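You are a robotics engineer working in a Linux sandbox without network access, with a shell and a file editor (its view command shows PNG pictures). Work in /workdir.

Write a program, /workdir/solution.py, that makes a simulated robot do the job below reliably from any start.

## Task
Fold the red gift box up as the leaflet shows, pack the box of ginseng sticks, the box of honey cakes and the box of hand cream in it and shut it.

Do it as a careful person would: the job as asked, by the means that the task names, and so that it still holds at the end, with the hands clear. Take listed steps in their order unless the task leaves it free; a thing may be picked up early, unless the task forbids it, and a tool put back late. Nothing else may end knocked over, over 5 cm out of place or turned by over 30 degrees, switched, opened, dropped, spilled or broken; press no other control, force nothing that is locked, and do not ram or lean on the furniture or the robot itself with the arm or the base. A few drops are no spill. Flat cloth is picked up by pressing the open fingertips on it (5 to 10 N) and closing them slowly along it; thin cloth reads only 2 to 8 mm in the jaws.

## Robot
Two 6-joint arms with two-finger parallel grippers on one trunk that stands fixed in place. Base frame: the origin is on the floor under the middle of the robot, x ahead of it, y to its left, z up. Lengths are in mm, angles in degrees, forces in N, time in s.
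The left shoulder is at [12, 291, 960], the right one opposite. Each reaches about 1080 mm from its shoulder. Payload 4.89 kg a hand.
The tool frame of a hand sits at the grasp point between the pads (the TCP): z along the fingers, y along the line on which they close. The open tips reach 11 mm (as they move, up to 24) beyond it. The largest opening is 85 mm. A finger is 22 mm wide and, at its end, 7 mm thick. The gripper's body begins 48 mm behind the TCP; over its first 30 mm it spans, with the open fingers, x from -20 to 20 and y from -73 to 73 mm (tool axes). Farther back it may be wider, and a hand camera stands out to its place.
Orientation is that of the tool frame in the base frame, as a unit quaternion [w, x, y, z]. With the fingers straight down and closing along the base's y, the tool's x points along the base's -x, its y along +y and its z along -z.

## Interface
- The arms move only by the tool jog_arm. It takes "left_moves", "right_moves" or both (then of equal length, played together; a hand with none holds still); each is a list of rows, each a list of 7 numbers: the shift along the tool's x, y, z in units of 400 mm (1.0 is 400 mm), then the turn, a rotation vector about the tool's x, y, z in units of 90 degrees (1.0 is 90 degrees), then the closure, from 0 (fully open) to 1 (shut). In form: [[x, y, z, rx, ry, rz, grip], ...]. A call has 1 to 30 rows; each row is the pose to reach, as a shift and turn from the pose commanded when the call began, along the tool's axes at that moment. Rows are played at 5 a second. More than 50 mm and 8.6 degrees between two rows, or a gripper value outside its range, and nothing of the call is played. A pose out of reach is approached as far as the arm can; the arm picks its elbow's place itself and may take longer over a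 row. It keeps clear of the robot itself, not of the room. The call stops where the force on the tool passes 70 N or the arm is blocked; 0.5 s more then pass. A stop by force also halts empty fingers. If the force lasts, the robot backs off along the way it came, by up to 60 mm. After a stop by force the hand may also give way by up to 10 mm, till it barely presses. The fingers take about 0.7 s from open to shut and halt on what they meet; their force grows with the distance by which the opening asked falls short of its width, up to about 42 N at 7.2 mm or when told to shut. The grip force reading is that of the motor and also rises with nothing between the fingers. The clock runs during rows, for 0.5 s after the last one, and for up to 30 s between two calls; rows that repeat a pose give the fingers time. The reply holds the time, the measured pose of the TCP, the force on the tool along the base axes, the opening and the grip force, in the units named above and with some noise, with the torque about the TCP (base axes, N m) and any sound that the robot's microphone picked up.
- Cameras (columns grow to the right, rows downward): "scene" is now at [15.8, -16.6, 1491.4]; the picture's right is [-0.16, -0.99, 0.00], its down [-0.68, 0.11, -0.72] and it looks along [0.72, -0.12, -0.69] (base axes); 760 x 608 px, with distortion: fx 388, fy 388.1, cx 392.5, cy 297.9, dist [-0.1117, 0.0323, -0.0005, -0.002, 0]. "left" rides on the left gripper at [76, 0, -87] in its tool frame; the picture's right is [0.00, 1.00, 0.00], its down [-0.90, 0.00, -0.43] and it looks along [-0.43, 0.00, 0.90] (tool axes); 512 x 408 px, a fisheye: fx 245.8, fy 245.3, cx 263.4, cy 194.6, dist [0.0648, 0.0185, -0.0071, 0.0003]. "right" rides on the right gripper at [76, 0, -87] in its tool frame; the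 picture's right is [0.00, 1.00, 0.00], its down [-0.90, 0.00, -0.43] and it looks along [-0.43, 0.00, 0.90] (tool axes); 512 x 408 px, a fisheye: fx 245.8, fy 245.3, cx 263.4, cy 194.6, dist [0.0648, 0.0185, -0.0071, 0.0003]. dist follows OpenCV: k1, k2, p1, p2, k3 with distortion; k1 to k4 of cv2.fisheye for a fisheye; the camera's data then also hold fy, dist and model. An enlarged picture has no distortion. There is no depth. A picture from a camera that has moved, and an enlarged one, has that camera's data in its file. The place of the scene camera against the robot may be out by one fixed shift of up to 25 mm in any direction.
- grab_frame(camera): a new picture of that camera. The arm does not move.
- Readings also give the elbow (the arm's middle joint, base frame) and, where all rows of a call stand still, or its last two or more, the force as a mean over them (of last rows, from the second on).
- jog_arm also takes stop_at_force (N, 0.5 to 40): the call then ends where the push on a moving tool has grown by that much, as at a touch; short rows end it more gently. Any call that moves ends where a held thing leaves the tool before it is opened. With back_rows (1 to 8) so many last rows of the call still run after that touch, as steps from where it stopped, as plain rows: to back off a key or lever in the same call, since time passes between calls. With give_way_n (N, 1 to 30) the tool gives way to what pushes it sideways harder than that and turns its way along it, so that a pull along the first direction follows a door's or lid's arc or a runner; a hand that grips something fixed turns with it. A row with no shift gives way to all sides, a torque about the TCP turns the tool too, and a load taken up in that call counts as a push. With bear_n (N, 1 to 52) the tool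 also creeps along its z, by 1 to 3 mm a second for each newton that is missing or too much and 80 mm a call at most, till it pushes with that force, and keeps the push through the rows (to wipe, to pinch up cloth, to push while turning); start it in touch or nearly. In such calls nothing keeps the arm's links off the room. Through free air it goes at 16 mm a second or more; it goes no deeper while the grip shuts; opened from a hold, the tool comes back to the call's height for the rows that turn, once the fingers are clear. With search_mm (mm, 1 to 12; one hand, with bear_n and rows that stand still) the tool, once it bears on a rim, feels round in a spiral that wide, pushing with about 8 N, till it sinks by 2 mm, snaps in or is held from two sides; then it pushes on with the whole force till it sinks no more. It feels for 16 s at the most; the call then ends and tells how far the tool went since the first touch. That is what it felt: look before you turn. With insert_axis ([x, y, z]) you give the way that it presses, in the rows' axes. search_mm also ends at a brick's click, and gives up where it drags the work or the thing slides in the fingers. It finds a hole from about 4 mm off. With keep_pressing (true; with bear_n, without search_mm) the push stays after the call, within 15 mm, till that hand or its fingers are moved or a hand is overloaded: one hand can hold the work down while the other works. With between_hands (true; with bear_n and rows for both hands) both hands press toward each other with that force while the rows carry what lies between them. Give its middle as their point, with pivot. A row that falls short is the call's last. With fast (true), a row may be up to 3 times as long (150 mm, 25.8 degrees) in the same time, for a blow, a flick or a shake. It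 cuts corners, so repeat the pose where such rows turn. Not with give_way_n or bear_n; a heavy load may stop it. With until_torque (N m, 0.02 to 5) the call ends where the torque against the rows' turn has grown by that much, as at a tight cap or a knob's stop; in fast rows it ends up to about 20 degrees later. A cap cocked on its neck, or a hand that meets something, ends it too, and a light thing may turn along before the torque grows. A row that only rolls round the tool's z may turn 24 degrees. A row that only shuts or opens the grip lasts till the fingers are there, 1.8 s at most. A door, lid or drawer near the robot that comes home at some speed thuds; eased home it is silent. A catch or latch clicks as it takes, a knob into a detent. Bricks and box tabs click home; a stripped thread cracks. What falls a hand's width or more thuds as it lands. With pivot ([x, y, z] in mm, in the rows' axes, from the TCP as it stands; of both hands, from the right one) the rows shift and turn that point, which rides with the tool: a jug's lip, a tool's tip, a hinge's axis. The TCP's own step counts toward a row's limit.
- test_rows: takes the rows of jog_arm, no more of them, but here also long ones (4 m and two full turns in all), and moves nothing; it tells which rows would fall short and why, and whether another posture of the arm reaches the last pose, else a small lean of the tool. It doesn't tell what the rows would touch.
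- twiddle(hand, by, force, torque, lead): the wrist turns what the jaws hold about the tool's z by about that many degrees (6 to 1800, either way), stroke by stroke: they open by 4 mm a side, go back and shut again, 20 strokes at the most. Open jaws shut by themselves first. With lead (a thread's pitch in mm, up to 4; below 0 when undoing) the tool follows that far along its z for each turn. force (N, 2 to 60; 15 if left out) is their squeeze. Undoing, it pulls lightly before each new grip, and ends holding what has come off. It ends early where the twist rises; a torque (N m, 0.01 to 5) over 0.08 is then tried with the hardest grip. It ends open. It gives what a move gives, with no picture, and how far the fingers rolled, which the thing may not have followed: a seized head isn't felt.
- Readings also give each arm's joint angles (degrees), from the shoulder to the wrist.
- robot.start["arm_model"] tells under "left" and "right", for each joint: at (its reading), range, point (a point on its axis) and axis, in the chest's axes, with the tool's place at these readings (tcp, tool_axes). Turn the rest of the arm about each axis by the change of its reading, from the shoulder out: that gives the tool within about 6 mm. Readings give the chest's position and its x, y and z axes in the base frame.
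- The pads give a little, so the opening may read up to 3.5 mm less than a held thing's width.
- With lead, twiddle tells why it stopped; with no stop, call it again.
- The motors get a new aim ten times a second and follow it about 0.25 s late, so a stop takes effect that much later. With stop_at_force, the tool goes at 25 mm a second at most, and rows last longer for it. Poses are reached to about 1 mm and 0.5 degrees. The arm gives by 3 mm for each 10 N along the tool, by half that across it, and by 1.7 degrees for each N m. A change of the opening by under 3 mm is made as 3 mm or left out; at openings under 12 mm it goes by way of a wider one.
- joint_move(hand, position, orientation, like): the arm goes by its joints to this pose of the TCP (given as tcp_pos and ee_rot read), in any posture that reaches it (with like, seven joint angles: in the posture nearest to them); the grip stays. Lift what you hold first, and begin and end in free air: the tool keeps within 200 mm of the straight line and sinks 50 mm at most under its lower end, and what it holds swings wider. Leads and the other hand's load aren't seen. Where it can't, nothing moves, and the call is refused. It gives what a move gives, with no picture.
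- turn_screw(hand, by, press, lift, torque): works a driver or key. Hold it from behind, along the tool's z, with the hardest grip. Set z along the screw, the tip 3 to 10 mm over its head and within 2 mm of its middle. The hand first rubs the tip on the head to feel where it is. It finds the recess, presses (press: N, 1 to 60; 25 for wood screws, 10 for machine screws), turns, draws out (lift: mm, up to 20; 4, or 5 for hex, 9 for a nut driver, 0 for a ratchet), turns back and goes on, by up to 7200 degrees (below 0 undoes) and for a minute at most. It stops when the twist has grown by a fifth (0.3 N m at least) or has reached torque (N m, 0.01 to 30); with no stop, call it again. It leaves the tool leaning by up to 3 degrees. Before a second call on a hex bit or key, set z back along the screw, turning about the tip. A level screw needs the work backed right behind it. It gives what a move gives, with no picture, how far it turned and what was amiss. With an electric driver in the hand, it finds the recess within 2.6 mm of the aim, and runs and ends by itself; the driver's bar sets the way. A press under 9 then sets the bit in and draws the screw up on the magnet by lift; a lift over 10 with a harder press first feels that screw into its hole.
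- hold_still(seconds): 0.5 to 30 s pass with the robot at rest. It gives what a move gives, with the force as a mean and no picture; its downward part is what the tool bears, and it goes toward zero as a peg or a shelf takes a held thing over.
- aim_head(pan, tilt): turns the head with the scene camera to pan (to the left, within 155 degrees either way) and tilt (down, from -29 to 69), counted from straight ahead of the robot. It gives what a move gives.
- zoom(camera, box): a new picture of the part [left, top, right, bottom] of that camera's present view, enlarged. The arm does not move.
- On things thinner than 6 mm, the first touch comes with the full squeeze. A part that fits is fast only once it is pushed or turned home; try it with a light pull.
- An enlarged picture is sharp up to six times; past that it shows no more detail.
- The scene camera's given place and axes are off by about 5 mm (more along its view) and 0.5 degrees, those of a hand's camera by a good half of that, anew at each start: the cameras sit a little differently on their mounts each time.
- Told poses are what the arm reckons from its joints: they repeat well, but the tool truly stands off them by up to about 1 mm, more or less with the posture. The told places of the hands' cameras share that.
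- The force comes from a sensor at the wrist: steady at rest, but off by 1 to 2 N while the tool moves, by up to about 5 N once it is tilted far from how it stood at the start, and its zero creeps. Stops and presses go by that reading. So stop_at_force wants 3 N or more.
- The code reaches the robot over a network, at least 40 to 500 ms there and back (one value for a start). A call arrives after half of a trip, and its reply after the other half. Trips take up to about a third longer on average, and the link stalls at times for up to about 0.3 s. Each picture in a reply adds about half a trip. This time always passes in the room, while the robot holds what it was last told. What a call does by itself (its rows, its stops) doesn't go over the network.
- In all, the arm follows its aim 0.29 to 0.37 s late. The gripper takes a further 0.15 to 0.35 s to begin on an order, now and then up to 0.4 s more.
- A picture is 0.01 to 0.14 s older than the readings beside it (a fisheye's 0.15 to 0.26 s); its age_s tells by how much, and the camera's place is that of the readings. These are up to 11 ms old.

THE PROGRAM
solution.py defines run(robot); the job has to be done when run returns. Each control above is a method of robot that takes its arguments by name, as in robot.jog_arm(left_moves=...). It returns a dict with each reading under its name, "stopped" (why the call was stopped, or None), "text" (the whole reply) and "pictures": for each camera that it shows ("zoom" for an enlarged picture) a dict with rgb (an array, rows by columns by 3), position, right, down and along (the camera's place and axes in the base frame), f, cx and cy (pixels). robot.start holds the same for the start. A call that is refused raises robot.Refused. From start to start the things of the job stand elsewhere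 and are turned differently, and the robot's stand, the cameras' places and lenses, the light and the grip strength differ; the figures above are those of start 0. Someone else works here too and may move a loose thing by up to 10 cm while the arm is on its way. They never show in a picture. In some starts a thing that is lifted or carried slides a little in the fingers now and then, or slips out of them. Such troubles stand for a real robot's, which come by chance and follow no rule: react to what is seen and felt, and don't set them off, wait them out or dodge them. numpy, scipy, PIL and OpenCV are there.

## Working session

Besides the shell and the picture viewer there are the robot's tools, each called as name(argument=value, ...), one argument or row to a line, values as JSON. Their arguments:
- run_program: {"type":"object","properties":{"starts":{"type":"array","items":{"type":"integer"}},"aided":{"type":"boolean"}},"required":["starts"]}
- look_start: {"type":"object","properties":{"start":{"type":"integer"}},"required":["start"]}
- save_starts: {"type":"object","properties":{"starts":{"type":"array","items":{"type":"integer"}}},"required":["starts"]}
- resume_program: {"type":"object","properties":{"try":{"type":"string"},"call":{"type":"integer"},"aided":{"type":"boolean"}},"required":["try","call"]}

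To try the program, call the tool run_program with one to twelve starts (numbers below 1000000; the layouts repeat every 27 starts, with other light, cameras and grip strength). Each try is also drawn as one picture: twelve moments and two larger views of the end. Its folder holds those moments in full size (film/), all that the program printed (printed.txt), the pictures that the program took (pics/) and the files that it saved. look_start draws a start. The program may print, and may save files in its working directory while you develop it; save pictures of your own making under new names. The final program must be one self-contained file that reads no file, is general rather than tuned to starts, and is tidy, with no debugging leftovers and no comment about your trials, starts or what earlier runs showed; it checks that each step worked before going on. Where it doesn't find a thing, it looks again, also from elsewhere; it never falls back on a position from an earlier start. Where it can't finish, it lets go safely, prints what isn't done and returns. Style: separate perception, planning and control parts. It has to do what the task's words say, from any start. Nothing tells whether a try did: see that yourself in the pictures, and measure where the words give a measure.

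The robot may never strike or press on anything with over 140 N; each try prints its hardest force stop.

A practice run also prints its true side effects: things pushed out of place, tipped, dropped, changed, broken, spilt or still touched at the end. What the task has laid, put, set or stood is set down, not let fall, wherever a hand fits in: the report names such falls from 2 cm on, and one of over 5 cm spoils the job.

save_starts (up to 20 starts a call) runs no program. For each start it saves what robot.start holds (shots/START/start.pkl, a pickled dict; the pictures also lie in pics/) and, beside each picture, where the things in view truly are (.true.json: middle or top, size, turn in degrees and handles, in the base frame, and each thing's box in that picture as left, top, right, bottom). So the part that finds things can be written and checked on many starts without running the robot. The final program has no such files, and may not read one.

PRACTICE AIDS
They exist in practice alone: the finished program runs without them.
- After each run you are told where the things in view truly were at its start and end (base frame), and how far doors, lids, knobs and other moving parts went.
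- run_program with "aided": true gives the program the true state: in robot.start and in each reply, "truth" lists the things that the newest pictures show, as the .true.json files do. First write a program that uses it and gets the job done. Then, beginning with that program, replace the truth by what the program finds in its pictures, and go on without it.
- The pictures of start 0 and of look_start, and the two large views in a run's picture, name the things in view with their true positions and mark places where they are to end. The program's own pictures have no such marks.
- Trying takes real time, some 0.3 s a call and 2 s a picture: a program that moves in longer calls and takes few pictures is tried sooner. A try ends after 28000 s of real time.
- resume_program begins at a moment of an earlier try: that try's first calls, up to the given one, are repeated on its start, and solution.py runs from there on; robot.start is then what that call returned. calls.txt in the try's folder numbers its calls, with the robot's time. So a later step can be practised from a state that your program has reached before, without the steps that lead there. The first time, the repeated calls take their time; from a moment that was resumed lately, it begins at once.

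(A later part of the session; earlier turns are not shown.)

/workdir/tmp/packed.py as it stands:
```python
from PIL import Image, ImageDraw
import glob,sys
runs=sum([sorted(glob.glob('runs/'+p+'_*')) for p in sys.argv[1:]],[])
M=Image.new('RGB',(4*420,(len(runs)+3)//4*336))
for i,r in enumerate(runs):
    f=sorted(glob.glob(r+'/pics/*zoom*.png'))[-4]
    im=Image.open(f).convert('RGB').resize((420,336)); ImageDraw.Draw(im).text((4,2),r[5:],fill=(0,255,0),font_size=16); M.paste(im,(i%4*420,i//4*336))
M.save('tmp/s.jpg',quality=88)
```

resume_program(
  try="075_start540070",
  call=184,
)

```text
start 540070: the program ran to its end; ended at 404 s after 3 calls; force stops 1, the hardest at 70 N; side effects: gift box is still touched; gift box right side is still touched; gift box left side is still touched; gift box left inner is still touched; picture: runs/076_start540070/film.png
truly, at the start (base frame, mm): red gift box middle [728.0, -38.0, 726.0], turned -21.0 degrees; box of ginseng sticks middle [951.0, -398.0, 737.0], turned -48.0 degrees; red gift box inside top [729.0, -35.0, 728.0], turned -21.0 degrees; box of honey cakes middle [1020.0, -337.0, 737.0], turned -48.0 degrees; box of hand cream middle [1088.0, -275.0, 737.0], turned -48.0 degrees; red gift box left back ear middle [649.0, 94.0, 726.0], turned to 0.0 degrees (shut 90.0, open 0.0); red gift box left lid wing middle [690.0, 181.0, 726.0], turned to 0.0 degrees (shut 90.0, open 0.0); red gift box left outer wall middle [601.0, 11.0, 726.0], turned to -0.0 degrees (shut 90.0, open 0.0); red gift box left wall top middle [563.0, 26.0, 726.0], turned to 0.0 degrees (shut 90.0, open 0.0); red gift box back wall middle [763.0, 52.0, 726.0], turned to -0.0 degrees (shut 90.0, open 0.0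); red gift box left inner wall middle [525.0, 41.0, 726.0], turned to 0.0 degrees (shut 90.0, open 0.0); red gift box lid middle [797.0, 140.0, 726.0], turned to -0.0 degrees (shut 90.0, open 0.0); red gift box tuck flap middle [831.0, 225.0, 726.0], turned to -0.0 degrees (shut 90.0, open 0.0); red gift box left front ear middle [580.0, -83.0, 726.0], turned to -0.0 degrees (shut 90.0, open 0.0); red gift box front wall middle [693.0, -128.0, 726.0], turned to 0.0 degrees (shut 90.0, open 0.0); red gift box right back ear middle [875.0, 6.0, 726.0], turned to 0.0 degrees (shut 90.0, open 0.0)
truly, at the end (base frame, mm): red gift box middle [584.0, 53.0, 726.0], turned -89.0 degrees; box of ginseng sticks middle [951.0, -398.0, 737.0], turned -48.0 degrees; red gift box inside top [588.0, 53.0, 728.0], turned -89.0 degrees; box of honey cakes middle [1020.0, -337.0, 737.0], turned -48.0 degrees; box of hand cream middle [1088.0, -275.0, 737.0], turned -48.0 degrees; red gift box left inner wall middle [582.0, 144.0, 766.0], turned to 99.5 degrees (shut 90.0, open 0.0); red gift box left outer wall middle [582.0, 151.0, 764.0], turned to 89.7 degrees (shut 90.0, open 0.0); red gift box left wall top middle [582.0, 148.0, 802.0], turned to 80.2 degrees (shut 90.0, open 0.0); red gift box right front ear middle [552.0, -43.0, 764.0], turned to 89.8 degrees (shut 90.0, open 0.0); red gift box left front ear middle [548.0, 147.0, 764.0], turned to 89.5 degrees (shut 90.0, open 0.0); red gift box left back ear middle [616.0, 149.0, 764.0], turned to 89.5 degrees (shut 90.0, open 0.0); red gift box right back ear middle [620.0, -42.0, 764.0], turned to 87.4 degrees (shut 90.0, open 0.0); red gift box right outer wall middle [587.0, -83.0, 726.0], turned to 0.0 degrees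 (shut 90.0, open 0.0); red gift box right wall top middle [588.0, -124.0, 727.0], turned to 0.4 degrees (shut 90.0, open 0.0); red gift box front wall middle [524.0, 51.0, 764.0], turned to 87.6 degrees (shut 90.0, open 0.0); red gift box left lid wing middle [645.0, 169.0, 859.0], turned to 1.2 degrees (shut 90.0, open 0.0)
truly, parts that move: red gift box left back ear turns from 90 (shut) to 0 (open) degrees: 0 at the start, -39.8 to 145.8 on the way, 89.5 at the end; red gift box left lid wing turns from 90 (shut) to 0 (open) degrees: 0 at the start, 0 to 1.3 on the way, 1.2 at the end; red gift box left outer wall turns from 90 (shut) to 0 (open) degrees: -0 at the start, -0 to 90.3 on the way, 89.7 at the end; red gift box left wall top turns from 90 (shut) to 0 (open) degrees: 0 at the start, -0.7 to 80.2 on the way, 80.2 at the end; red gift box back wall turns from 90 (shut) to 0 (open) degrees: -0 at the start, -0.8 to 151.1 on the way, 88.7 at the end; red gift box left inner wall turns from 90 (shut) to 0 (open) degrees: 0 at the start, 0 to 107.9 on the way, 99.5 at the end; red gift box lid turns from 90 (shut) to 0 (open) degrees: -0 at the start, -2 to 7 on the way, 0.3 at the end; red gift box tuck flap turns from 90 (shut) to 0 (open) degrees: -0 at the start, -0 to -0 on the way, -0 at the end
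time_s: 402.8
left_tcp_pos: [580.5, 149.4, 776.5]
left_ee_rot: [0.05, -0.013, 0.999, -0.017]
left_contact_force: [-0.5, 2.3, 1.3]
left_moment: [-0.23, -0.13, 0.03]
left_finger_gap: 18.0
left_gripper_force: 27.5
left_joint angles: [14.1, 30.8, 0.0, 113.6, 150.4, 89.6, 15.6]
left_elbow: [269.1, 359.9, 1325.1]
right_tcp_pos: [581.2, -31.6, 749.0]
right_ee_rot: [0.053, -0.012, 0.998, -0.011]
right_contact_force: [0.8, -0.2, 0.9]
right_moment: [0.0, 0.16, 0.01]
right_finger_gap: 53.5
right_gripper_force: 0.4
right_joint angles: [26.2, 39.9, 0.0, 101.1, 145.9, 93.7, 24.7]
right_elbow: [302.0, -293.0, 1286.1]
left joints allow a turn about the tool's z of: [190.0, -160.0]
chest position: [-0.0, -0.0, 960.1]
chest axes: [[1.0, 0.0, 0.0002], [0.0, 1.0, 0.0], [-0.0002, 0.0, 1.0]]
head pan, tilt: [5.7, 51.4]
stops so far: 1, the hardest at 70 N
stopped in row 30 (right hand): the force on the tool passed its limit at 70 N (the readings are from after the stop); the commanded pose is now the measured one
```

```bash
cd /workdir && cp bak/solution075.py solution.py; ls -d runs/076*; ls runs/076*/pics
```

```text
runs/076_start540070
224_zoom.json
224_zoom.png
225_left.json
225_left.png
226_right.json
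226_right.png
```

```bash
cd /workdir && python3 - <<'E'
from PIL import Image
d='runs/076_start540070/pics/'
ims=[Image.open(d+n).convert('RGB') for n in('224_zoom.png','225_left.png','226_right.png')]
W=Image.new('RGB',(sum(i.width for i in ims),max(i.height for i in ims)));x=0
for i in ims: W.paste(i,(x,0)); x+=i.width
W.save('tmp/s.jpg')
E
ls -l --time-style=+%H:%M -d runs/07[0-5]_* runs/06[89]_* | awk '{print $6,$7}' | tr '\n' ' '; nproc
```

```text
12:25 runs/068_start540031 12:27 runs/068_start540032 12:25 runs/068_start540034 12:25 runs/068_start540035 12:25 runs/068_start540036 12:25 runs/068_start540037 12:34 runs/069_start540020 12:34 runs/069_start540032 12:34 runs/069_start540037 13:10 runs/070_start540039 13:14 runs/070_start540040 13:15 runs/070_start540041 13:14 runs/070_start540045 13:12 runs/070_start540046 13:09 runs/070_start540049 13:53 runs/071_start540054 13:53 runs/071_start540055 13:51 runs/071_start540056 13:54 runs/071_start540057 13:53 runs/071_start540060 13:23 runs/071_start540065 13:59 runs/072_start540065 14:02 runs/073_start540065 14:08 runs/074_start540037 14:09 runs/074_start540065 14:48 runs/075_start540069 14:48 runs/075_start540070 14:47 runs/075_start540074 14:46 runs/075_start540077 14:46 runs/075_start540080 14:47 runs/075_start540092 2
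```

View /workdir/tmp/s.jpg

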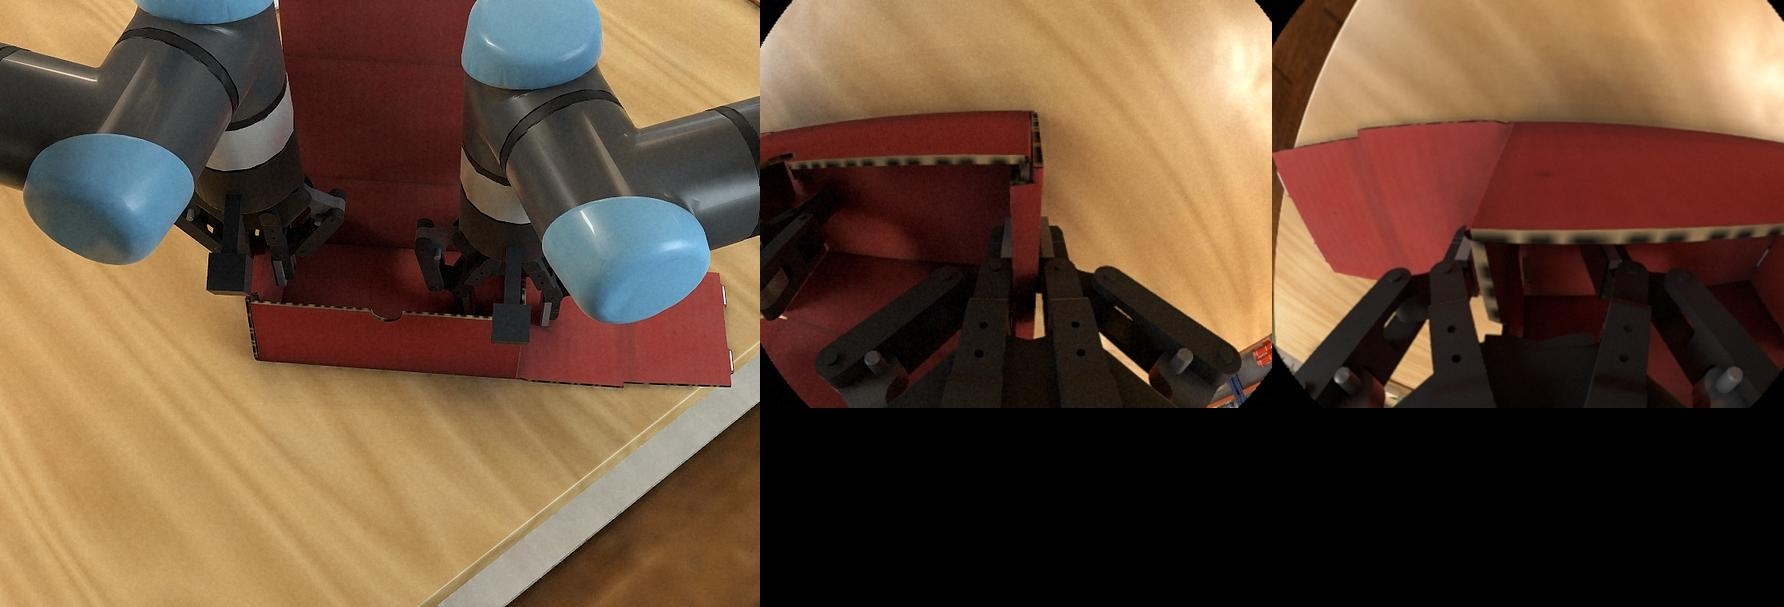

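```bash
cd /workdir && cmp solution.py runs/075_start540092/solution.py && echo same
```

```text
same
```

run_program(
  starts=[540071,540075,540078,540079,540089,540091],
)

```text
start 540071: the program ran to its end; ended at 884 s after 428 calls; force stops 0; side effects: none; picture: runs/077_start540071/film.png
truly, at the start (base frame, mm): red gift box middle [703.0, -174.0, 726.0], turned -71.0 degrees; box of ginseng sticks middle [950.0, -396.0, 737.0], turned -52.0 degrees; red gift box inside top [706.0, -173.0, 728.0], turned -71.0 degrees; box of honey cakes middle [1023.0, -340.0, 737.0], turned -52.0 degrees; box of hand cream middle [1095.0, -283.0, 737.0], turned -52.0 degrees; red gift box left inner wall middle [633.0, 32.0, 726.0], turned to 0.0 degrees (shut 90.0, open 0.0); red gift box left wall top middle [646.0, -6.0, 726.0], turned to 0.0 degrees (shut 90.0, open 0.0); red gift box left front ear middle [574.0, -89.0, 726.0], turned to -0.0 degrees (shut 90.0, open 0.0); red gift box left outer wall middle [659.0, -45.0, 726.0], turned to -0.0 degrees (shut 90.0, open 0.0); red gift box left back ear middle [754.0, -29.0, 726.0], turned to 0.0 degrees (shut 90.0, open 0.0); red gift box right front ear middle [651.0, -320.0, 726.0], turned to -0.0 degrees (shut 90.0, open 0.0); red gift box front wall middle [611.0, -205.0, 726.0], turned to 0.0 degrees (shut 90.0, open 0.0); red gift box left lid wing middle [847.0, -4.0, 726.0], turned to 0.0 degrees (shut 90.0, open 0.0); red gift box back wall middle [794.0, -143.0, 726.0], turned to -0.0 degrees (shut 90.0, open 0.0)
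truly, at the end (base frame, mm): red gift box middle [576.0, 57.0, 726.0], turned -89.0 degrees; red gift box right wall top middle [578.0, -38.0, 801.0], turned to 91.7 degrees (shut 90.0, open 0.0); red gift box left wall top middle [575.0, 152.0, 801.0], turned to 93.1 degrees (shut 90.0, open 0.0); red gift box right outer wall middle [578.0, -41.0, 764.0], turned to 89.6 degrees (shut 90.0, open 0.0); red gift box right front ear middle [545.0, -38.0, 763.0], turned to 89.5 degrees (shut 90.0, open 0.0); red gift box left outer wall middle [575.0, 156.0, 764.0], turned to 89.7 degrees (shut 90.0, open 0.0); red gift box right inner wall middle [578.0, -34.0, 764.0], turned to 87.7 degrees (shut 90.0, open 0.0); red gift box left front ear middle [542.0, 152.0, 763.0], turned to 89.5 degrees (shut 90.0, open 0.0); red gift box right lid wing middle [579.0, -27.0, 772.0], turned to 96.2 degrees (shut 90.0, open 0.0); red gift box left inner wall middle [575.0, 149.0, 764.0], turned to 86.4 degrees (shut 90.0, open 0.0); red gift box left lid wing middle [577.0, 142.0, 772.0], turned to 94.7 degrees (shut 90.0, open 0.0); red gift box lid middle [577.0, 57.0, 800.0], turned to 90.5 degrees (shut 90.0, open 0.0); red gift box tuck flap middle [520.0, 56.0, 765.0], turned to 89.2 degrees (shut 90.0, open 0.0); red gift box front wall middle [517.0, 56.0, 764.0], turned to 89.3 degrees (shut 90.0, open 0.0); red gift box back wall middle [635.0, 58.0, 764.0], turned to 91.0 degrees (shut 90.0, open 0.0)
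truly, parts that move: red gift box left inner wall turns from 90 (shut) to 0 (open) degrees: 0 at the start, 0 to 107.9 on the way, 86.4 at the end; red gift box left wall top turns from 90 (shut) to 0 (open) degrees: 0 at the start, -0.8 to 95.1 on the way, 93.1 at the end; red gift box left front ear turns from 90 (shut) to 0 (open) degrees: -0 at the start, -40.3 to 146.1 on the way, 89.5 at the end; red gift box left outer wall turns from 90 (shut) to 0 (open) degrees: -0 at the start, -0 to 90.3 on the way, 89.7 at the end; red gift box left back ear turns from 90 (shut) to 0 (open) degrees: 0 at the start, -33.6 to 145.9 on the way, 89.5 at the end; red gift box right front ear turns from 90 (shut) to 0 (open) degrees: -0 at the start, -40.3 to 148.6 on the way, 89.5 at the end; red gift box front wall turns from 90 (shut) to 0 (open) degrees: 0 at the start, 0 to 150.1 on the way, 89.3 at the end; red gift box left lid wing turns from 90 (shut) to 0 (open) degrees: 0 at the start, 0 to 161 on the way, 94.7 at the end
The gift box is folded, packed and shut.

start 540075: the program ran to its end; ended at 888 s after 427 calls; force stops 0; side effects: none; picture: runs/077_start540075/film.png
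truly, at the start (base frame, mm): red gift box middle [706.0, -192.0, 726.0], turned -67.0 degrees; box of ginseng sticks middle [951.0, -425.0, 737.0], turned -47.0 degrees; red gift box inside top [709.0, -191.0, 728.0], turned -67.0 degrees; box of honey cakes middle [1019.0, -363.0, 737.0], turned -47.0 degrees; box of hand cream middle [1087.0, -300.0, 737.0], turned -47.0 degrees; red gift box left inner wall middle [621.0, 8.0, 726.0], turned to 0.0 degrees (shut 90.0, open 0.0); red gift box right front ear middle [666.0, -341.0, 726.0], turned to -0.0 degrees (shut 90.0, open 0.0); red gift box left wall top middle [637.0, -30.0, 726.0], turned to 0.0 degrees (shut 90.0, open 0.0); red gift box left outer wall middle [653.0, -67.0, 726.0], turned to -0.0 degrees (shut 90.0, open 0.0); red gift box left front ear middle [571.0, -118.0, 726.0], turned to -0.0 degrees (shut 90.0, open 0.0); red gift box front wall middle [617.0, -230.0, 726.0], turned to -0.0 degrees (shut 90.0, open 0.0); red gift box left back ear middle [746.0, -43.0, 726.0], turned to 0.0 degrees (shut 90.0, open 0.0); red gift box right wall top middle [775.0, -355.0, 726.0], turned to 0.0 degrees (shut 90.0, open 0.0); red gift box right inner wall middle [791.0, -392.0, 726.0], turned to 0.0 degrees (shut 90.0, open 0.0); red gift box right outer wall middle [759.0, -318.0, 726.0], turned to -0.0 degrees (shut 90.0, open 0.0); red gift box left lid wing middle [837.0, -12.0, 726.0], turned to 0.0 degrees (shut 90.0, open 0.0)
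truly, at the end (base frame, mm): red gift box middle [580.0, 55.0, 726.0], turned -89.0 degrees; red gift box right wall top middle [583.0, -40.0, 801.0], turned to 92.6 degrees (shut 90.0, open 0.0); red gift box left wall top middle [578.0, 150.0, 801.0], turned to 92.6 degrees (shut 90.0, open 0.0); red gift box right front ear middle [550.0, -41.0, 763.0], turned to 89.5 degrees (shut 90.0, open 0.0); red gift box right outer wall middle [583.0, -43.0, 764.0], turned to 89.7 degrees (shut 90.0, open 0.0); red gift box right inner wall middle [583.0, -36.0, 764.0], turned to 86.9 degrees (shut 90.0, open 0.0); red gift box left outer wall middle [578.0, 154.0, 764.0], turned to 89.7 degrees (shut 90.0, open 0.0); red gift box right lid wing middle [584.0, -29.0, 772.0], turned to 95.0 degrees (shut 90.0, open 0.0); red gift box left front ear middle [545.0, 149.0, 763.0], turned to 89.5 degrees (shut 90.0, open 0.0); red gift box left inner wall middle [578.0, 147.0, 764.0], turned to 86.9 degrees (shut 90.0, open 0.0); red gift box left lid wing middle [580.0, 140.0, 772.0], turned to 95.4 degrees (shut 90.0, open 0.0); red gift box lid middle [581.0, 55.0, 800.0], turned to 90.8 degrees (shut 90.0, open 0.0); red gift box tuck flap middle [524.0, 54.0, 764.0], turned to 88.8 degrees (shut 90.0, open 0.0); red gift box front wall middle [521.0, 54.0, 764.0], turned to 89.3 degrees (shut 90.0, open 0.0); red gift box back wall middle [639.0, 57.0, 764.0], turned to 91.0 degrees (shut 90.0, open 0.0)
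truly, parts that move: red gift box left inner wall turns from 90 (shut) to 0 (open) degrees: 0 at the start, 0 to 108.4 on the way, 86.9 at the end; red gift box right front ear turns from 90 (shut) to 0 (open) degrees: -0 at the start, -38.4 to 150.5 on the way, 89.5 at the end; red gift box left wall top turns from 90 (shut) to 0 (open) degrees: 0 at the start, -0.8 to 97 on the way, 92.6 at the end; red gift box left outer wall turns from 90 (shut) to 0 (open) degrees: -0 at the start, -0 to 90.3 on the way, 89.7 at the end; red gift box left front ear turns from 90 (shut) to 0 (open) degrees: -0 at the start, -38.4 to 146.1 on the way, 89.5 at the end; red gift box front wall turns from 90 (shut) to 0 (open) degrees: -0 at the start, -0 to 149.7 on the way, 89.3 at the end; red gift box left back ear turns from 90 (shut) to 0 (open) degrees: 0 at the start, -37.6 to 145.6 on the way, 89.5 at the end; red gift box right wall top turns from 90 (shut) to 0 (open) degrees: 0 at the start, -0.1 to 97.6 on the way, 92.6 at the end
The gift box is folded, packed and shut.

start 540078: the program ran to its end; ended at 810 s after 421 calls; force stops 0; side effects: none; picture: runs/077_start540078/film.png
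truly, at the start (base frame, mm): red gift box middle [716.0, -84.0, 726.0], turned -20.0 degrees; box of ginseng sticks middle [960.0, -410.0, 737.0], turned -35.0 degrees; red gift box inside top [718.0, -80.0, 728.0], turned -20.0 degrees; box of honey cakes middle [1013.0, -334.0, 737.0], turned -35.0 degrees; box of hand cream middle [1065.0, -259.0, 737.0], turned -35.0 degrees; red gift box left back ear middle [635.0, 47.0, 726.0], turned to 0.0 degrees (shut 90.0, open 0.0); red gift box left inner wall middle [513.0, -9.0, 726.0], turned to 0.0 degrees (shut 90.0, open 0.0); red gift box left wall top middle [551.0, -23.0, 726.0], turned to 0.0 degrees (shut 90.0, open 0.0); red gift box left outer wall middle [589.0, -37.0, 726.0], turned to -0.0 degrees (shut 90.0, open 0.0); red gift box left lid wing middle [675.0, 135.0, 726.0], turned to 0.0 degrees (shut 90.0, open 0.0); red gift box back wall middle [750.0, 7.0, 726.0], turned to -0.0 degrees (shut 90.0, open 0.0); red gift box left front ear middle [570.0, -131.0, 726.0], turned to -0.0 degrees (shut 90.0, open 0.0); red gift box lid middle [783.0, 96.0, 726.0], turned to -0.0 degrees (shut 90.0, open 0.0); red gift box tuck flap middle [814.0, 181.0, 726.0], turned to -0.0 degrees (shut 90.0, open 0.0); red gift box front wall middle [683.0, -174.0, 726.0], turned to 0.0 degrees (shut 90.0, open 0.0)
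truly, at the end (base frame, mm): red gift box middle [578.0, 58.0, 726.0], turned -89.0 degrees; red gift box right wall top middle [580.0, -37.0, 801.0], turned to 90.8 degrees (shut 90.0, open 0.0); red gift box left wall top middle [576.0, 153.0, 801.0], turned to 93.1 degrees (shut 90.0, open 0.0); red gift box right outer wall middle [580.0, -40.0, 764.0], turned to 89.6 degrees (shut 90.0, open 0.0); red gift box right front ear middle [547.0, -38.0, 763.0], turned to 89.5 degrees (shut 90.0, open 0.0); red gift box left outer wall middle [576.0, 157.0, 764.0], turned to 89.7 degrees (shut 90.0, open 0.0); red gift box right inner wall middle [580.0, -33.0, 764.0], turned to 88.7 degrees (shut 90.0, open 0.0); red gift box left front ear middle [543.0, 152.0, 763.0], turned to 89.5 degrees (shut 90.0, open 0.0); red gift box right lid wing middle [581.0, -27.0, 772.0], turned to 94.8 degrees (shut 90.0, open 0.0); red gift box left inner wall middle [576.0, 149.0, 764.0], turned to 86.3 degrees (shut 90.0, open 0.0); red gift box left lid wing middle [577.0, 142.0, 772.0], turned to 95.6 degrees (shut 90.0, open 0.0); red gift box lid middle [578.0, 58.0, 800.0], turned to 90.2 degrees (shut 90.0, open 0.0); red gift box tuck flap middle [522.0, 57.0, 765.0], turned to 89.5 degrees (shut 90.0, open 0.0); red gift box front wall middle [519.0, 57.0, 764.0], turned to 89.3 degrees (shut 90.0, open 0.0); red gift box back wall middle [636.0, 59.0, 764.0], turned to 91.0 degrees (shut 90.0, open 0.0)
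truly, parts that move: red gift box left back ear turns from 90 (shut) to 0 (open) degrees: 0 at the start, -37.9 to 148.4 on the way, 89.5 at the end; red gift box left inner wall turns from 90 (shut) to 0 (open) degrees: 0 at the start, 0 to 109.5 on the way, 86.3 at the end; red gift box left wall top turns from 90 (shut) to 0 (open) degrees: 0 at the start, -0.8 to 96.6 on the way, 93.1 at the end; red gift box left outer wall turns from 90 (shut) to 0 (open) degrees: -0 at the start, -0 to 90.3 on the way, 89.7 at the end; red gift box left lid wing turns from 90 (shut) to 0 (open) degrees: 0 at the start, 0 to 162.2 on the way, 95.6 at the end; red gift box back wall turns from 90 (shut) to 0 (open) degrees: -0 at the start, -0.7 to 150.6 on the way, 91 at the end; red gift box left front ear turns from 90 (shut) to 0 (open) degrees: -0 at the start, -38.2 to 147.5 on the way, 89.5 at the end; red gift box lid turns from 90 (shut) to 0 (open) degrees: -0 at the start, -1.7 to 90.2 on the way, 90.2 at the end
The gift box is folded, packed and shut.

start 540079: the program ran to its end; ended at 788 s after 429 calls; force stops 0; side effects: none; picture: runs/077_start540079/film.png
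truly, at the start (base frame, mm): red gift box middle [665.0, -160.0, 726.0], turned -52.0 degrees; box of ginseng sticks middle [959.0, -400.0, 737.0], turned -39.0 degrees; red gift box inside top [669.0, -158.0, 728.0], turned -52.0 degrees; box of honey cakes middle [1017.0, -329.0, 737.0], turned -39.0 degrees; box of hand cream middle [1075.0, -258.0, 737.0], turned -39.0 degrees; red gift box left back ear middle [665.0, -6.0, 726.0], turned to 0.0 degrees (shut 90.0, open 0.0); red gift box left lid wing middle [744.0, 49.0, 726.0], turned to 0.0 degrees (shut 90.0, open 0.0); red gift box left wall top middle [556.0, -22.0, 726.0], turned to 0.0 degrees (shut 90.0, open 0.0); red gift box left inner wall middle [531.0, 10.0, 726.0], turned to 0.0 degrees (shut 90.0, open 0.0); red gift box left outer wall middle [581.0, -54.0, 726.0], turned to -0.0 degrees (shut 90.0, open 0.0); red gift box back wall middle [741.0, -100.0, 726.0], turned to -0.0 degrees (shut 90.0, open 0.0); red gift box lid middle [816.0, -41.0, 726.0], turned to -0.0 degrees (shut 90.0, open 0.0); red gift box front wall middle [590.0, -220.0, 726.0], turned to -0.0 degrees (shut 90.0, open 0.0); red gift box right front ear middle [666.0, -314.0, 726.0], turned to -0.0 degrees (shut 90.0, open 0.0); red gift box left front ear middle [516.0, -124.0, 726.0], turned to -0.0 degrees (shut 90.0, open 0.0); red gift box tuck flap middle [887.0, 15.0, 726.0], turned to -0.0 degrees (shut 90.0, open 0.0)
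truly, at the end (base frame, mm): red gift box middle [581.0, 59.0, 726.0], turned -89.0 degrees; red gift box right wall top middle [582.0, -37.0, 802.0], turned to 90.0 degrees (shut 90.0, open 0.0); red gift box left wall top middle [579.0, 154.0, 801.0], turned to 92.1 degrees (shut 90.0, open 0.0); red gift box right front ear middle [549.0, -37.0, 763.0], turned to 89.5 degrees (shut 90.0, open 0.0); red gift box right outer wall middle [582.0, -40.0, 764.0], turned to 89.6 degrees (shut 90.0, open 0.0); red gift box left outer wall middle [579.0, 157.0, 764.0], turned to 89.6 degrees (shut 90.0, open 0.0); red gift box left front ear middle [546.0, 153.0, 763.0], turned to 89.5 degrees (shut 90.0, open 0.0); red gift box right inner wall middle [582.0, -33.0, 765.0], turned to 89.4 degrees (shut 90.0, open 0.0); red gift box left inner wall middle [579.0, 150.0, 764.0], turned to 87.4 degrees (shut 90.0, open 0.0); red gift box right lid wing middle [584.0, -26.0, 771.0], turned to 94.2 degrees (shut 90.0, open 0.0); red gift box left lid wing middle [581.0, 143.0, 771.0], turned to 94.8 degrees (shut 90.0, open 0.0); red gift box lid middle [581.0, 59.0, 799.0], turned to 91.3 degrees (shut 90.0, open 0.0); red gift box front wall middle [521.0, 57.0, 764.0], turned to 89.3 degrees (shut 90.0, open 0.0); red gift box tuck flap middle [524.0, 58.0, 763.0], turned to 88.4 degrees (shut 90.0, open 0.0); red gift box back wall middle [639.0, 60.0, 764.0], turned to 91.0 degrees (shut 90.0, open 0.0)
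truly, parts that move: red gift box left back ear turns from 90 (shut) to 0 (open) degrees: 0 at the start, -37.2 to 147.5 on the way, 89.5 at the end; red gift box left lid wing turns from 90 (shut) to 0 (open) degrees: 0 at the start, 0 to 160.8 on the way, 94.8 at the end; red gift box left wall top turns from 90 (shut) to 0 (open) degrees: 0 at the start, -0.9 to 97.2 on the way, 92.1 at the end; red gift box left inner wall turns from 90 (shut) to 0 (open) degrees: 0 at the start, 0 to 110.8 on the way, 87.4 at the end; red gift box left outer wall turns from 90 (shut) to 0 (open) degrees: -0 at the start, -0 to 90.3 on the way, 89.6 at the end; red gift box back wall turns from 90 (shut) to 0 (open) degrees: -0 at the start, -0.8 to 150.5 on the way, 91 at the end; red gift box lid turns from 90 (shut) to 0 (open) degrees: -0 at the start, -1.5 to 91.3 on the way, 91.3 at the end; red gift box front wall turns from 90 (shut) to 0 (open) degrees: -0 at the start, -0 to 149.2 on the way, 89.3 at the end
The gift box is folded, packed and shut.

start 540089: the program ran to its end; ended at 824 s after 452 calls; force stops 0; side effects: none; picture: runs/077_start540089/film.png
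truly, at the start (base frame, mm): red gift box middle [764.0, -132.0, 726.0], turned -16.0 degrees; box of ginseng sticks middle [961.0, -430.0, 737.0], turned -44.0 degrees; red gift box inside top [765.0, -128.0, 728.0], turned -16.0 degrees; box of honey cakes middle [1026.0, -364.0, 737.0], turned -44.0 degrees; box of hand cream middle [1090.0, -298.0, 737.0], turned -44.0 degrees; red gift box front wall middle [738.0, -225.0, 726.0], turned to 0.0 degrees (shut 90.0, open 0.0); red gift box left lid wing middle [705.0, 83.0, 726.0], turned to 0.0 degrees (shut 90.0, open 0.0); red gift box left front ear middle [621.0, -191.0, 726.0], turned to -0.0 degrees (shut 90.0, open 0.0); red gift box left back ear middle [673.0, -8.0, 726.0], turned to 0.0 degrees (shut 90.0, open 0.0); red gift box left inner wall middle [555.0, -73.0, 726.0], turned to 0.0 degrees (shut 90.0, open 0.0); red gift box left wall top middle [594.0, -84.0, 726.0], turned to 0.0 degrees (shut 90.0, open 0.0); red gift box left outer wall middle [633.0, -95.0, 726.0], turned to -0.0 degrees (shut 90.0, open 0.0); red gift box right front ear middle [855.0, -257.0, 726.0], turned to -0.0 degrees (shut 90.0, open 0.0); red gift box lid middle [816.0, 52.0, 726.0], turned to -0.0 degrees (shut 90.0, open 0.0); red gift box back wall middle [790.0, -39.0, 726.0], turned to -0.0 degrees (shut 90.0, open 0.0); red gift box tuck flap middle [840.0, 140.0, 726.0], turned to -0.0 degrees (shut 90.0, open 0.0)
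truly, at the end (base frame, mm): red gift box middle [577.0, 60.0, 726.0], turned -89.0 degrees; red gift box right wall top middle [578.0, -35.0, 802.0], turned to 90.3 degrees (shut 90.0, open 0.0); red gift box left wall top middle [576.0, 155.0, 801.0], turned to 92.8 degrees (shut 90.0, open 0.0); red gift box right outer wall middle [578.0, -39.0, 764.0], turned to 89.6 degrees (shut 90.0, open 0.0); red gift box left outer wall middle [576.0, 158.0, 764.0], turned to 89.7 degrees (shut 90.0, open 0.0); red gift box right front ear middle [545.0, -36.0, 763.0], turned to 89.5 degrees (shut 90.0, open 0.0); red gift box left front ear middle [543.0, 154.0, 763.0], turned to 89.5 degrees (shut 90.0, open 0.0); red gift box right inner wall middle [578.0, -32.0, 765.0], turned to 89.2 degrees (shut 90.0, open 0.0); red gift box left inner wall middle [576.0, 151.0, 764.0], turned to 86.7 degrees (shut 90.0, open 0.0); red gift box left lid wing middle [578.0, 145.0, 771.0], turned to 93.8 degrees (shut 90.0, open 0.0); red gift box right lid wing middle [580.0, -24.0, 771.0], turned to 96.2 degrees (shut 90.0, open 0.0); red gift box lid middle [577.0, 60.0, 799.0], turned to 91.3 degrees (shut 90.0, open 0.0); red gift box front wall middle [518.0, 59.0, 764.0], turned to 89.3 degrees (shut 90.0, open 0.0); red gift box tuck flap middle [521.0, 59.0, 763.0], turned to 88.3 degrees (shut 90.0, open 0.0); red gift box back wall middle [635.0, 60.0, 764.0], turned to 91.0 degrees (shut 90.0, open 0.0)
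truly, parts that move: red gift box front wall turns from 90 (shut) to 0 (open) degrees: 0 at the start, 0 to 149.3 on the way, 89.3 at the end; red gift box left lid wing turns from 90 (shut) to 0 (open) degrees: 0 at the start, 0 to 163.2 on the way, 93.8 at the end; red gift box left front ear turns from 90 (shut) to 0 (open) degrees: -0 at the start, -37 to 144.6 on the way, 89.5 at the end; red gift box left back ear turns from 90 (shut) to 0 (open) degrees: 0 at the start, -33.9 to 145.1 on the way, 89.5 at the end; red gift box left inner wall turns from 90 (shut) to 0 (open) degrees: 0 at the start, 0 to 108.5 on the way, 86.7 at the end; red gift box left wall top turns from 90 (shut) to 0 (open) degrees: 0 at the start, -0.8 to 96.8 on the way, 92.8 at the end; red gift box left outer wall turns from 90 (shut) to 0 (open) degrees: -0 at the start, -0 to 90.3 on the way, 89.7 at the end; red gift box right front ear turns from 90 (shut) to 0 (open) degrees: -0 at the start, -37 to 148.6 on the way, 89.5 at the end
Could not pack the box of ginseng sticks: it isn't in the fingers
The gift box is folded, packed and shut.

start 540091: the program ran to its end; ended at 805 s after 438 calls; force stops 0; side effects: none; picture: runs/077_start540091/film.png
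truly, at the start (base frame, mm): red gift box middle [681.0, -91.0, 726.0], turned -13.0 degrees; box of ginseng sticks middle [962.0, -438.0, 737.0], turned -26.0 degrees; red gift box inside top [682.0, -87.0, 728.0], turned -13.0 degrees; box of honey cakes middle [1001.0, -355.0, 737.0], turned -26.0 degrees; box of hand cream middle [1041.0, -272.0, 737.0], turned -26.0 degrees; red gift box left back ear middle [583.0, 28.0, 726.0], turned to 0.0 degrees (shut 90.0, open 0.0); red gift box left outer wall middle [548.0, -61.0, 726.0], turned to -0.0 degrees (shut 90.0, open 0.0); red gift box left wall top middle [508.0, -53.0, 726.0], turned to 0.0 degrees (shut 90.0, open 0.0); red gift box left lid wing middle [610.0, 121.0, 726.0], turned to 0.0 degrees (shut 90.0, open 0.0); red gift box left inner wall middle [469.0, -44.0, 726.0], turned to 0.0 degrees (shut 90.0, open 0.0); red gift box back wall middle [702.0, 3.0, 726.0], turned to -0.0 degrees (shut 90.0, open 0.0); red gift box lid middle [722.0, 96.0, 726.0], turned to -0.0 degrees (shut 90.0, open 0.0); red gift box left front ear middle [542.0, -157.0, 726.0], turned to -0.0 degrees (shut 90.0, open 0.0); red gift box tuck flap middle [742.0, 185.0, 726.0], turned to -0.0 degrees (shut 90.0, open 0.0); red gift box front wall middle [660.0, -185.0, 726.0], turned to 0.0 degrees (shut 90.0, open 0.0); red gift box right back ear middle [820.0, -24.0, 726.0], turned to 0.0 degrees (shut 90.0, open 0.0)
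truly, at the end (base frame, mm): red gift box middle [579.0, 61.0, 726.0], turned -88.0 degrees; red gift box left wall top middle [576.0, 156.0, 801.0], turned to 92.3 degrees (shut 90.0, open 0.0); red gift box right wall top middle [582.0, -34.0, 801.0], turned to 92.4 degrees (shut 90.0, open 0.0); red gift box left outer wall middle [576.0, 159.0, 764.0], turned to 89.6 degrees (shut 90.0, open 0.0); red gift box right front ear middle [549.0, -35.0, 763.0], turned to 89.5 degrees (shut 90.0, open 0.0); red gift box right outer wall middle [582.0, -38.0, 764.0], turned to 89.6 degrees (shut 90.0, open 0.0); red gift box left front ear middle [543.0, 155.0, 763.0], turned to 89.5 degrees (shut 90.0, open 0.0); red gift box left inner wall middle [576.0, 152.0, 764.0], turned to 87.1 degrees (shut 90.0, open 0.0); red gift box right inner wall middle [582.0, -31.0, 764.0], turned to 87.1 degrees (shut 90.0, open 0.0); red gift box left lid wing middle [578.0, 145.0, 771.0], turned to 95.5 degrees (shut 90.0, open 0.0); red gift box right lid wing middle [583.0, -24.0, 771.0], turned to 93.4 degrees (shut 90.0, open 0.0); red gift box lid middle [579.0, 61.0, 799.0], turned to 91.3 degrees (shut 90.0, open 0.0); red gift box front wall middle [519.0, 59.0, 764.0], turned to 89.3 degrees (shut 90.0, open 0.0); red gift box tuck flap middle [522.0, 59.0, 763.0], turned to 88.3 degrees (shut 90.0, open 0.0); red gift box back wall middle [637.0, 63.0, 764.0], turned to 91.0 degrees (shut 90.0, open 0.0)
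truly, parts that move: red gift box left back ear turns from 90 (shut) to 0 (open) degrees: 0 at the start, -35 to 149 on the way, 89.5 at the end; red gift box left outer wall turns from 90 (shut) to 0 (open) degrees: -0 at the start, -0 to 90.3 on the way, 89.6 at the end; red gift box left wall top turns from 90 (shut) to 0 (open) degrees: 0 at the start, -0.7 to 95.9 on the way, 92.3 at the end; red gift box left lid wing turns from 90 (shut) to 0 (open) degrees: 0 at the start, 0 to 161.9 on the way, 95.5 at the end; red gift box left inner wall turns from 90 (shut) to 0 (open) degrees: 0 at the start, 0 to 98.5 on the way, 87.1 at the end; red gift box back wall turns from 90 (shut) to 0 (open) degrees: -0 at the start, -0.7 to 149.9 on the way, 91 at the end; red gift box lid turns from 90 (shut) to 0 (open) degrees: -0 at the start, -1.3 to 91.3 on the way, 91.3 at the end; red gift box left front ear turns from 90 (shut) to 0 (open) degrees: -0 at the start, -35.4 to 146.6 on the way, 89.5 at the end
Could not pack the box of ginseng sticks: it isn't in the fingers
The gift box is folded, packed and shut.
```

```bash
cd /workdir && cmp solution.py runs/077_start540091/solution.py && echo same && python3 tmp/packed.py 077; grep -n "open(\|pickle\|log.txt\|truth\|STOP_AFTER" solution.py; sed -n '/def pack(self/,/def fold_wing/p' solution.py; for s in 540089 540091; do awk '$2>480 && $2<640' runs/077_start$s/calls.txt | awk '{printf "%s:%s:%s ", $1,$2,substr($4,1,4)}'; echo; ls runs/077_start$s/film; done
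```

```text
same
    def pack(self, good):
        self.let_go()
        self.arms.go(RIGHT, self.at_home(ASIDE))
        self.look()
        layer = GOODS.index(good)
        if self.failures and self.lies_in_box(good, layer):
            return
        grasp, spot = self.pick_up(good, self.search_good(good))
        if grasp.skew or grasp.by_far_end:
            spot = self.beside_tray() if grasp.by_far_end else self.vacated
            self.put_down(grasp, spot)
            grasp, spot = self.pick_up(good, spot)
        self.vacated = spot
        try:
            self.put_in(grasp, release_pose(grasp, layer))
        except Mishap:
            if self.holds(good):
                self.take_back(grasp)
            raise
        self.arms.go(RIGHT, self.arms.pose(RIGHT).backed(100), step=20)
        if not self.lies_in_box(good, layer):
            raise Mishap("it isn't seen in the box")

    def beside_tray(self):
        return Spot(self.home.to_base(BESIDE_TRAY.middle), self.home.yaw + BESIDE_TRAY.heading)

    def put_in(self, grasp, release):
        self.carry(grasp, grasp.pose(1).moved(*(40 * Z - 30 * direction(grasp.heading))), *carry_way(grasp))
        for _ in range(3):
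            self.look()
            if np.linalg.norm(self.arms.pose(RIGHT).tip - carry_way(grasp)[-1].tip) < 10:
                break
            self.carry(grasp, carry_way(grasp)[-1])
        self.carry(grasp, release.moved(0, -7, 80), release.moved(0, -1.7, 20), step=15)
        self.arms.go(RIGHT, release, step=5, limit=5)
        self.arms.set_gap(RIGHT, grasp.good.width + 6)

    def take_back(self, grasp):
        here = self.arms.pose(RIGHT)
        way = [pose for pose in carry_way(grasp)[::-1] if pose.tip[0] > here.tip[0]]
        if way:
            self.carry(grasp, here.level(max(here.tip[2], way[0].tip[2]) + 15), *way, step=20)
        self.put_down(grasp, self.vacated)

    def lies_in_box(self, good, layer):
        height = CARD + (layer + 1) * GOOD_HEIGHT
        self.arms.go(RIGHT, self.at_home(ASIDE))
        if self.eyes.sees_in_box(good, self.box, height):
            return True
        self.arms.go(RIGHT, OVER_BOX)
        seen = self.eyes.sees_in_box(good, self.box, height, RIGHT)
        self.arms.go(RIGHT, self.at_home(ASIDE))
        return seen

    def pick_up(self, good, spot):
        arms = self.arms
        grasp, spot = self.close_in(good, spot)
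        if not arms.go(RIGHT, grasp.pose(), step=5, limit=6) and arms.tip(RIGHT)[2] > grasp.pose().tip[2] + 5:
            raise Mishap("a finger has come down on something")
        arms.go(RIGHT, *arc(grasp.pose, 0, 1, 0.12 if grasp.skew else 1), *[grasp.pose(1)] * 3)
        self.carry(grasp, grasp.pose(1).moved(z=15), step=8)
        return grasp, spot

    def close_in(self, good, spot):
        """Brings the open fingers just over the good, and looks at it again on the way and from there."""
        near = False
        for _ in range(8):
            grasp = plan_grasp(self.models[RIGHT], self.box, good, spot)
            self.arms.go(RIGHT, grasp.pose().moved(z=25) if near else grasp.hover())
            seen = self.eyes.spot_from_hand(RIGHT, good, spot.middle)
            if seen is None and not near:
                raise Mishap("it isn't under the hand")
            offset = np.linalg.norm(seen.middle - spot.middle) if seen else np.inf
            if near and offset < 6:
                return grasp, spot
            near, spot = offset < 12, seen or spot
        raise Mishap("it doesn't stay in its place")

    def search_good(self, good):
        top = self.home.origin + (TRAY_FLOOR + GOOD_HEIGHT) * Z
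        for shift in GOODS_SEARCH:
            spot = self.eyes.spot_from_head(good, top + shift, 330)
            if spot:
                return spot
        for shift in GOODS_SEARCH:
            self.arms.go(RIGHT, self.at_home(survey_pose(self.home.from_base(top + shift))))
            spot = self.eyes.spot_from_hand(RIGHT, good, top + shift)
            if spot:
                return spot
        raise Mishap("it is nowhere to be seen")

    def carry(self, grasp, *poses, **options):
        for pose in poses:
            self.arms.go(RIGHT, pose, **options)
            if not self.holds(grasp.good):
                raise Mishap("it isn't in the fingers")

    def holds(self, good):
        return self.arms.pose(RIGHT).gap < good.width and abs(self.arms.gap(RIGHT) - good.width + 1) < 4

    def put_down(self, grasp, spot):
        """Sets the good down at a free spot, to take it anew."""
        down = square_grasp(self.box, grasp.good, spot, grasp.pitch).pose(1).level(grasp.pose(1).tip[2])
        self.carry(grasp, down.moved(z=15), step=15)
        self.arms.go(RIGHT, down.moved(z=-TRAY_FLOOR), step=3, limit=4)
        self.arms.set_gap(RIGHT, grasp.good.width + 16)
        self.arms.go(RIGHT, self.arms.pose(RIGHT).moved(z=40))

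    # --- The lid.

    def fold_wing(self, side):
245:480.6:jog_ 246:482.7:jog_ 247:482.8:grab 248:483.0:grab 249:483.1:zoom 250:485.9:jog_ 251:487.1:jog_ 252:489.4:jog_ 253:492.4:jog_ 254:492.5:grab 255:492.6:grab 256:492.7:zoom 257:493.1:zoom 258:493.4:zoom 259:497.1:jog_ 260:497.1:grab 261:498.5:jog_ 262:498.6:grab 263:500.6:jog_ 264:503.6:jog_ 265:504.6:jog_ 266:505.5:jog_ 267:506.4:jog_ 268:507.5:hold 269:509.4:jog_ 270:510.2:jog_ 271:512.5:jog_ 272:516.8:jog_ 273:519.8:jog_ 274:519.9:grab 275:520.0:grab 276:520.1:zoom 277:521.3:jog_ 278:521.3:zoom 279:525.3:jog_ 280:525.4:grab 281:529.3:jog_ 282:529.4:zoom 283:529.6:zoom 284:533.3:jog_ 285:533.3:grab 286:535.5:jog_ 287:535.5:grab 288:537.5:jog_ 289:539.6:jog_ 290:540.6:jog_ 291:541.5:jog_ 292:543.1:jog_ 293:544.4:jog_ 294:545.8:jog_ 295:547.7:jog_ 296:547.8:grab 297:547.9:grab 298:548.0:zoom 299:550.4:jog_ 300:552.0:jog_ 301:553.7:jog_ 302:555.1:jog_ 303:556.8:jog_ 304:559.9:jog_ 305:560.0:zoom 306:560.9:jog_ 307:561.0:grab 308:561.1:grab 309:561.2:zoom 310:561.6:zoom 311:561.9:zoom 312:565.7:jog_ 313:565.8:grab 314:567.1:jog_ 315:567.1:grab 316:569.2:jog_ 317:571.2:jog_ 318:572.3:jog_ 319:573.3:jog_ 320:575.5:jog_ 321:576.8:jog_ 322:578.2:jog_ 323:580.9:jog_ 324:581.0:grab 325:581.0:grab 326:581.1:zoom 327:582.6:jog_ 328:584.2:jog_ 329:586.0:jog_ 330:587.4:jog_ 331:589.3:jog_ 332:593.2:jog_ 333:593.4:zoom 334:594.3:jog_ 335:594.3:grab 336:594.4:grab 337:594.5:zoom 338:595.0:zoom 339:595.3:zoom 340:599.0:jog_ 341:599.1:grab 342:601.1:jog_ 343:601.2:grab 344:603.3:jog_ 345:606.4:jog_ 346:607.4:jog_ 347:609.2:jog_ 348:611.2:jog_ 349:612.3:hold 350:613.8:jog_ 351:614.8:jog_ 352:616.6:jog_ 353:616.7:grab 354:618.8:jog_ 355:618.9:grab 356:620.7:jog_ 357:623.6:jog_ 358:624.7:jog_ 359:626.4:jog_ 360:629.2:jog_ 361:630.5:jog_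 362:632.0:jog_ 363:633.8:jog_ 364:633.9:grab 365:634.0:grab 366:634.1:zoom 367:635.7:jog_ 368:637.3:jog_ 369:639.0:jog_ 
00_0s.png
01_31s.png
02_55s.png
03_98s.png
04_149s.png
05_193s.png
06_271s.png
07_345s.png
08_477s.png
09_659s.png
10_731s.png
11_824s.png
239:480.1:jog_ 240:481.6:jog_ 241:482.5:jog_ 242:485.6:jog_ 243:487.7:jog_ 244:487.8:grab 245:487.9:grab 246:488.1:zoom 247:492.2:jog_ 248:493.5:jog_ 249:495.4:jog_ 250:499.1:jog_ 251:499.2:grab 252:499.3:grab 253:499.4:zoom 254:499.9:zoom 255:500.1:zoom 256:503.0:jog_ 257:503.1:grab 258:504.6:jog_ 259:504.7:grab 260:506.9:jog_ 261:509.0:jog_ 262:510.1:jog_ 263:511.1:jog_ 264:511.7:jog_ 265:512.8:hold 266:514.9:jog_ 267:515.9:jog_ 268:518.2:jog_ 269:522.5:jog_ 270:525.7:jog_ 271:525.8:grab 272:525.9:grab 273:526.1:zoom 274:527.4:jog_ 275:527.5:zoom 276:530.7:jog_ 277:530.8:grab 278:534.6:jog_ 279:534.7:zoom 280:534.9:zoom 281:538.5:jog_ 282:538.6:grab 283:540.0:jog_ 284:540.0:grab 285:542.0:jog_ 286:544.1:jog_ 287:545.2:jog_ 288:546.2:jog_ 289:548.1:jog_ 290:549.4:jog_ 291:550.9:jog_ 292:552.9:jog_ 293:552.9:grab 294:553.1:grab 295:553.2:zoom 296:554.9:jog_ 297:556.6:jog_ 298:558.2:jog_ 299:559.3:hold 300:560.8:jog_ 301:562.7:jog_ 302:566.0:jog_ 303:566.1:zoom 304:567.1:jog_ 305:567.2:grab 306:567.3:grab 307:567.4:zoom 308:567.9:zoom 309:568.1:zoom 310:571.2:jog_ 311:571.3:grab 312:572.6:jog_ 313:572.7:grab 314:574.9:jog_ 315:577.0:jog_ 316:578.1:jog_ 317:579.0:jog_ 318:581.0:jog_ 319:582.3:jog_ 320:583.8:jog_ 321:585.7:jog_ 322:585.8:grab 323:586.0:grab 324:586.1:zoom 325:587.6:jog_ 326:589.3:jog_ 327:591.0:jog_ 328:592.5:jog_ 329:594.5:jog_ 330:597.8:jog_ 331:597.9:zoom 332:598.9:jog_ 333:599.0:grab 334:599.1:grab 335:599.2:zoom 336:599.7:zoom 337:600.0:zoom 338:603.3:jog_ 339:603.4:grab 340:604.7:jog_ 341:604.7:grab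 342:606.9:jog_ 343:609.0:jog_ 344:610.2:jog_ 345:611.2:jog_ 346:613.4:jog_ 347:614.7:jog_ 348:616.2:jog_ 349:618.1:jog_ 350:618.2:grab 351:618.3:grab 352:618.5:zoom 353:620.1:jog_ 354:621.9:jog_ 355:623.6:jog_ 356:625.1:jog_ 357:627.0:jog_ 358:630.4:jog_ 359:630.4:zoom 360:633.6:jog_ 361:635.4:jog_ 362:636.5:jog_ 363:636.6:grab 364:636.7:grab 365:636.8:zoom 
00_0s.png
01_31s.png
02_55s.png
03_88s.png
04_127s.png
05_183s.png
06_229s.png
07_332s.png
08_471s.png
09_618s.png
10_690s.png
11_805s.png
```

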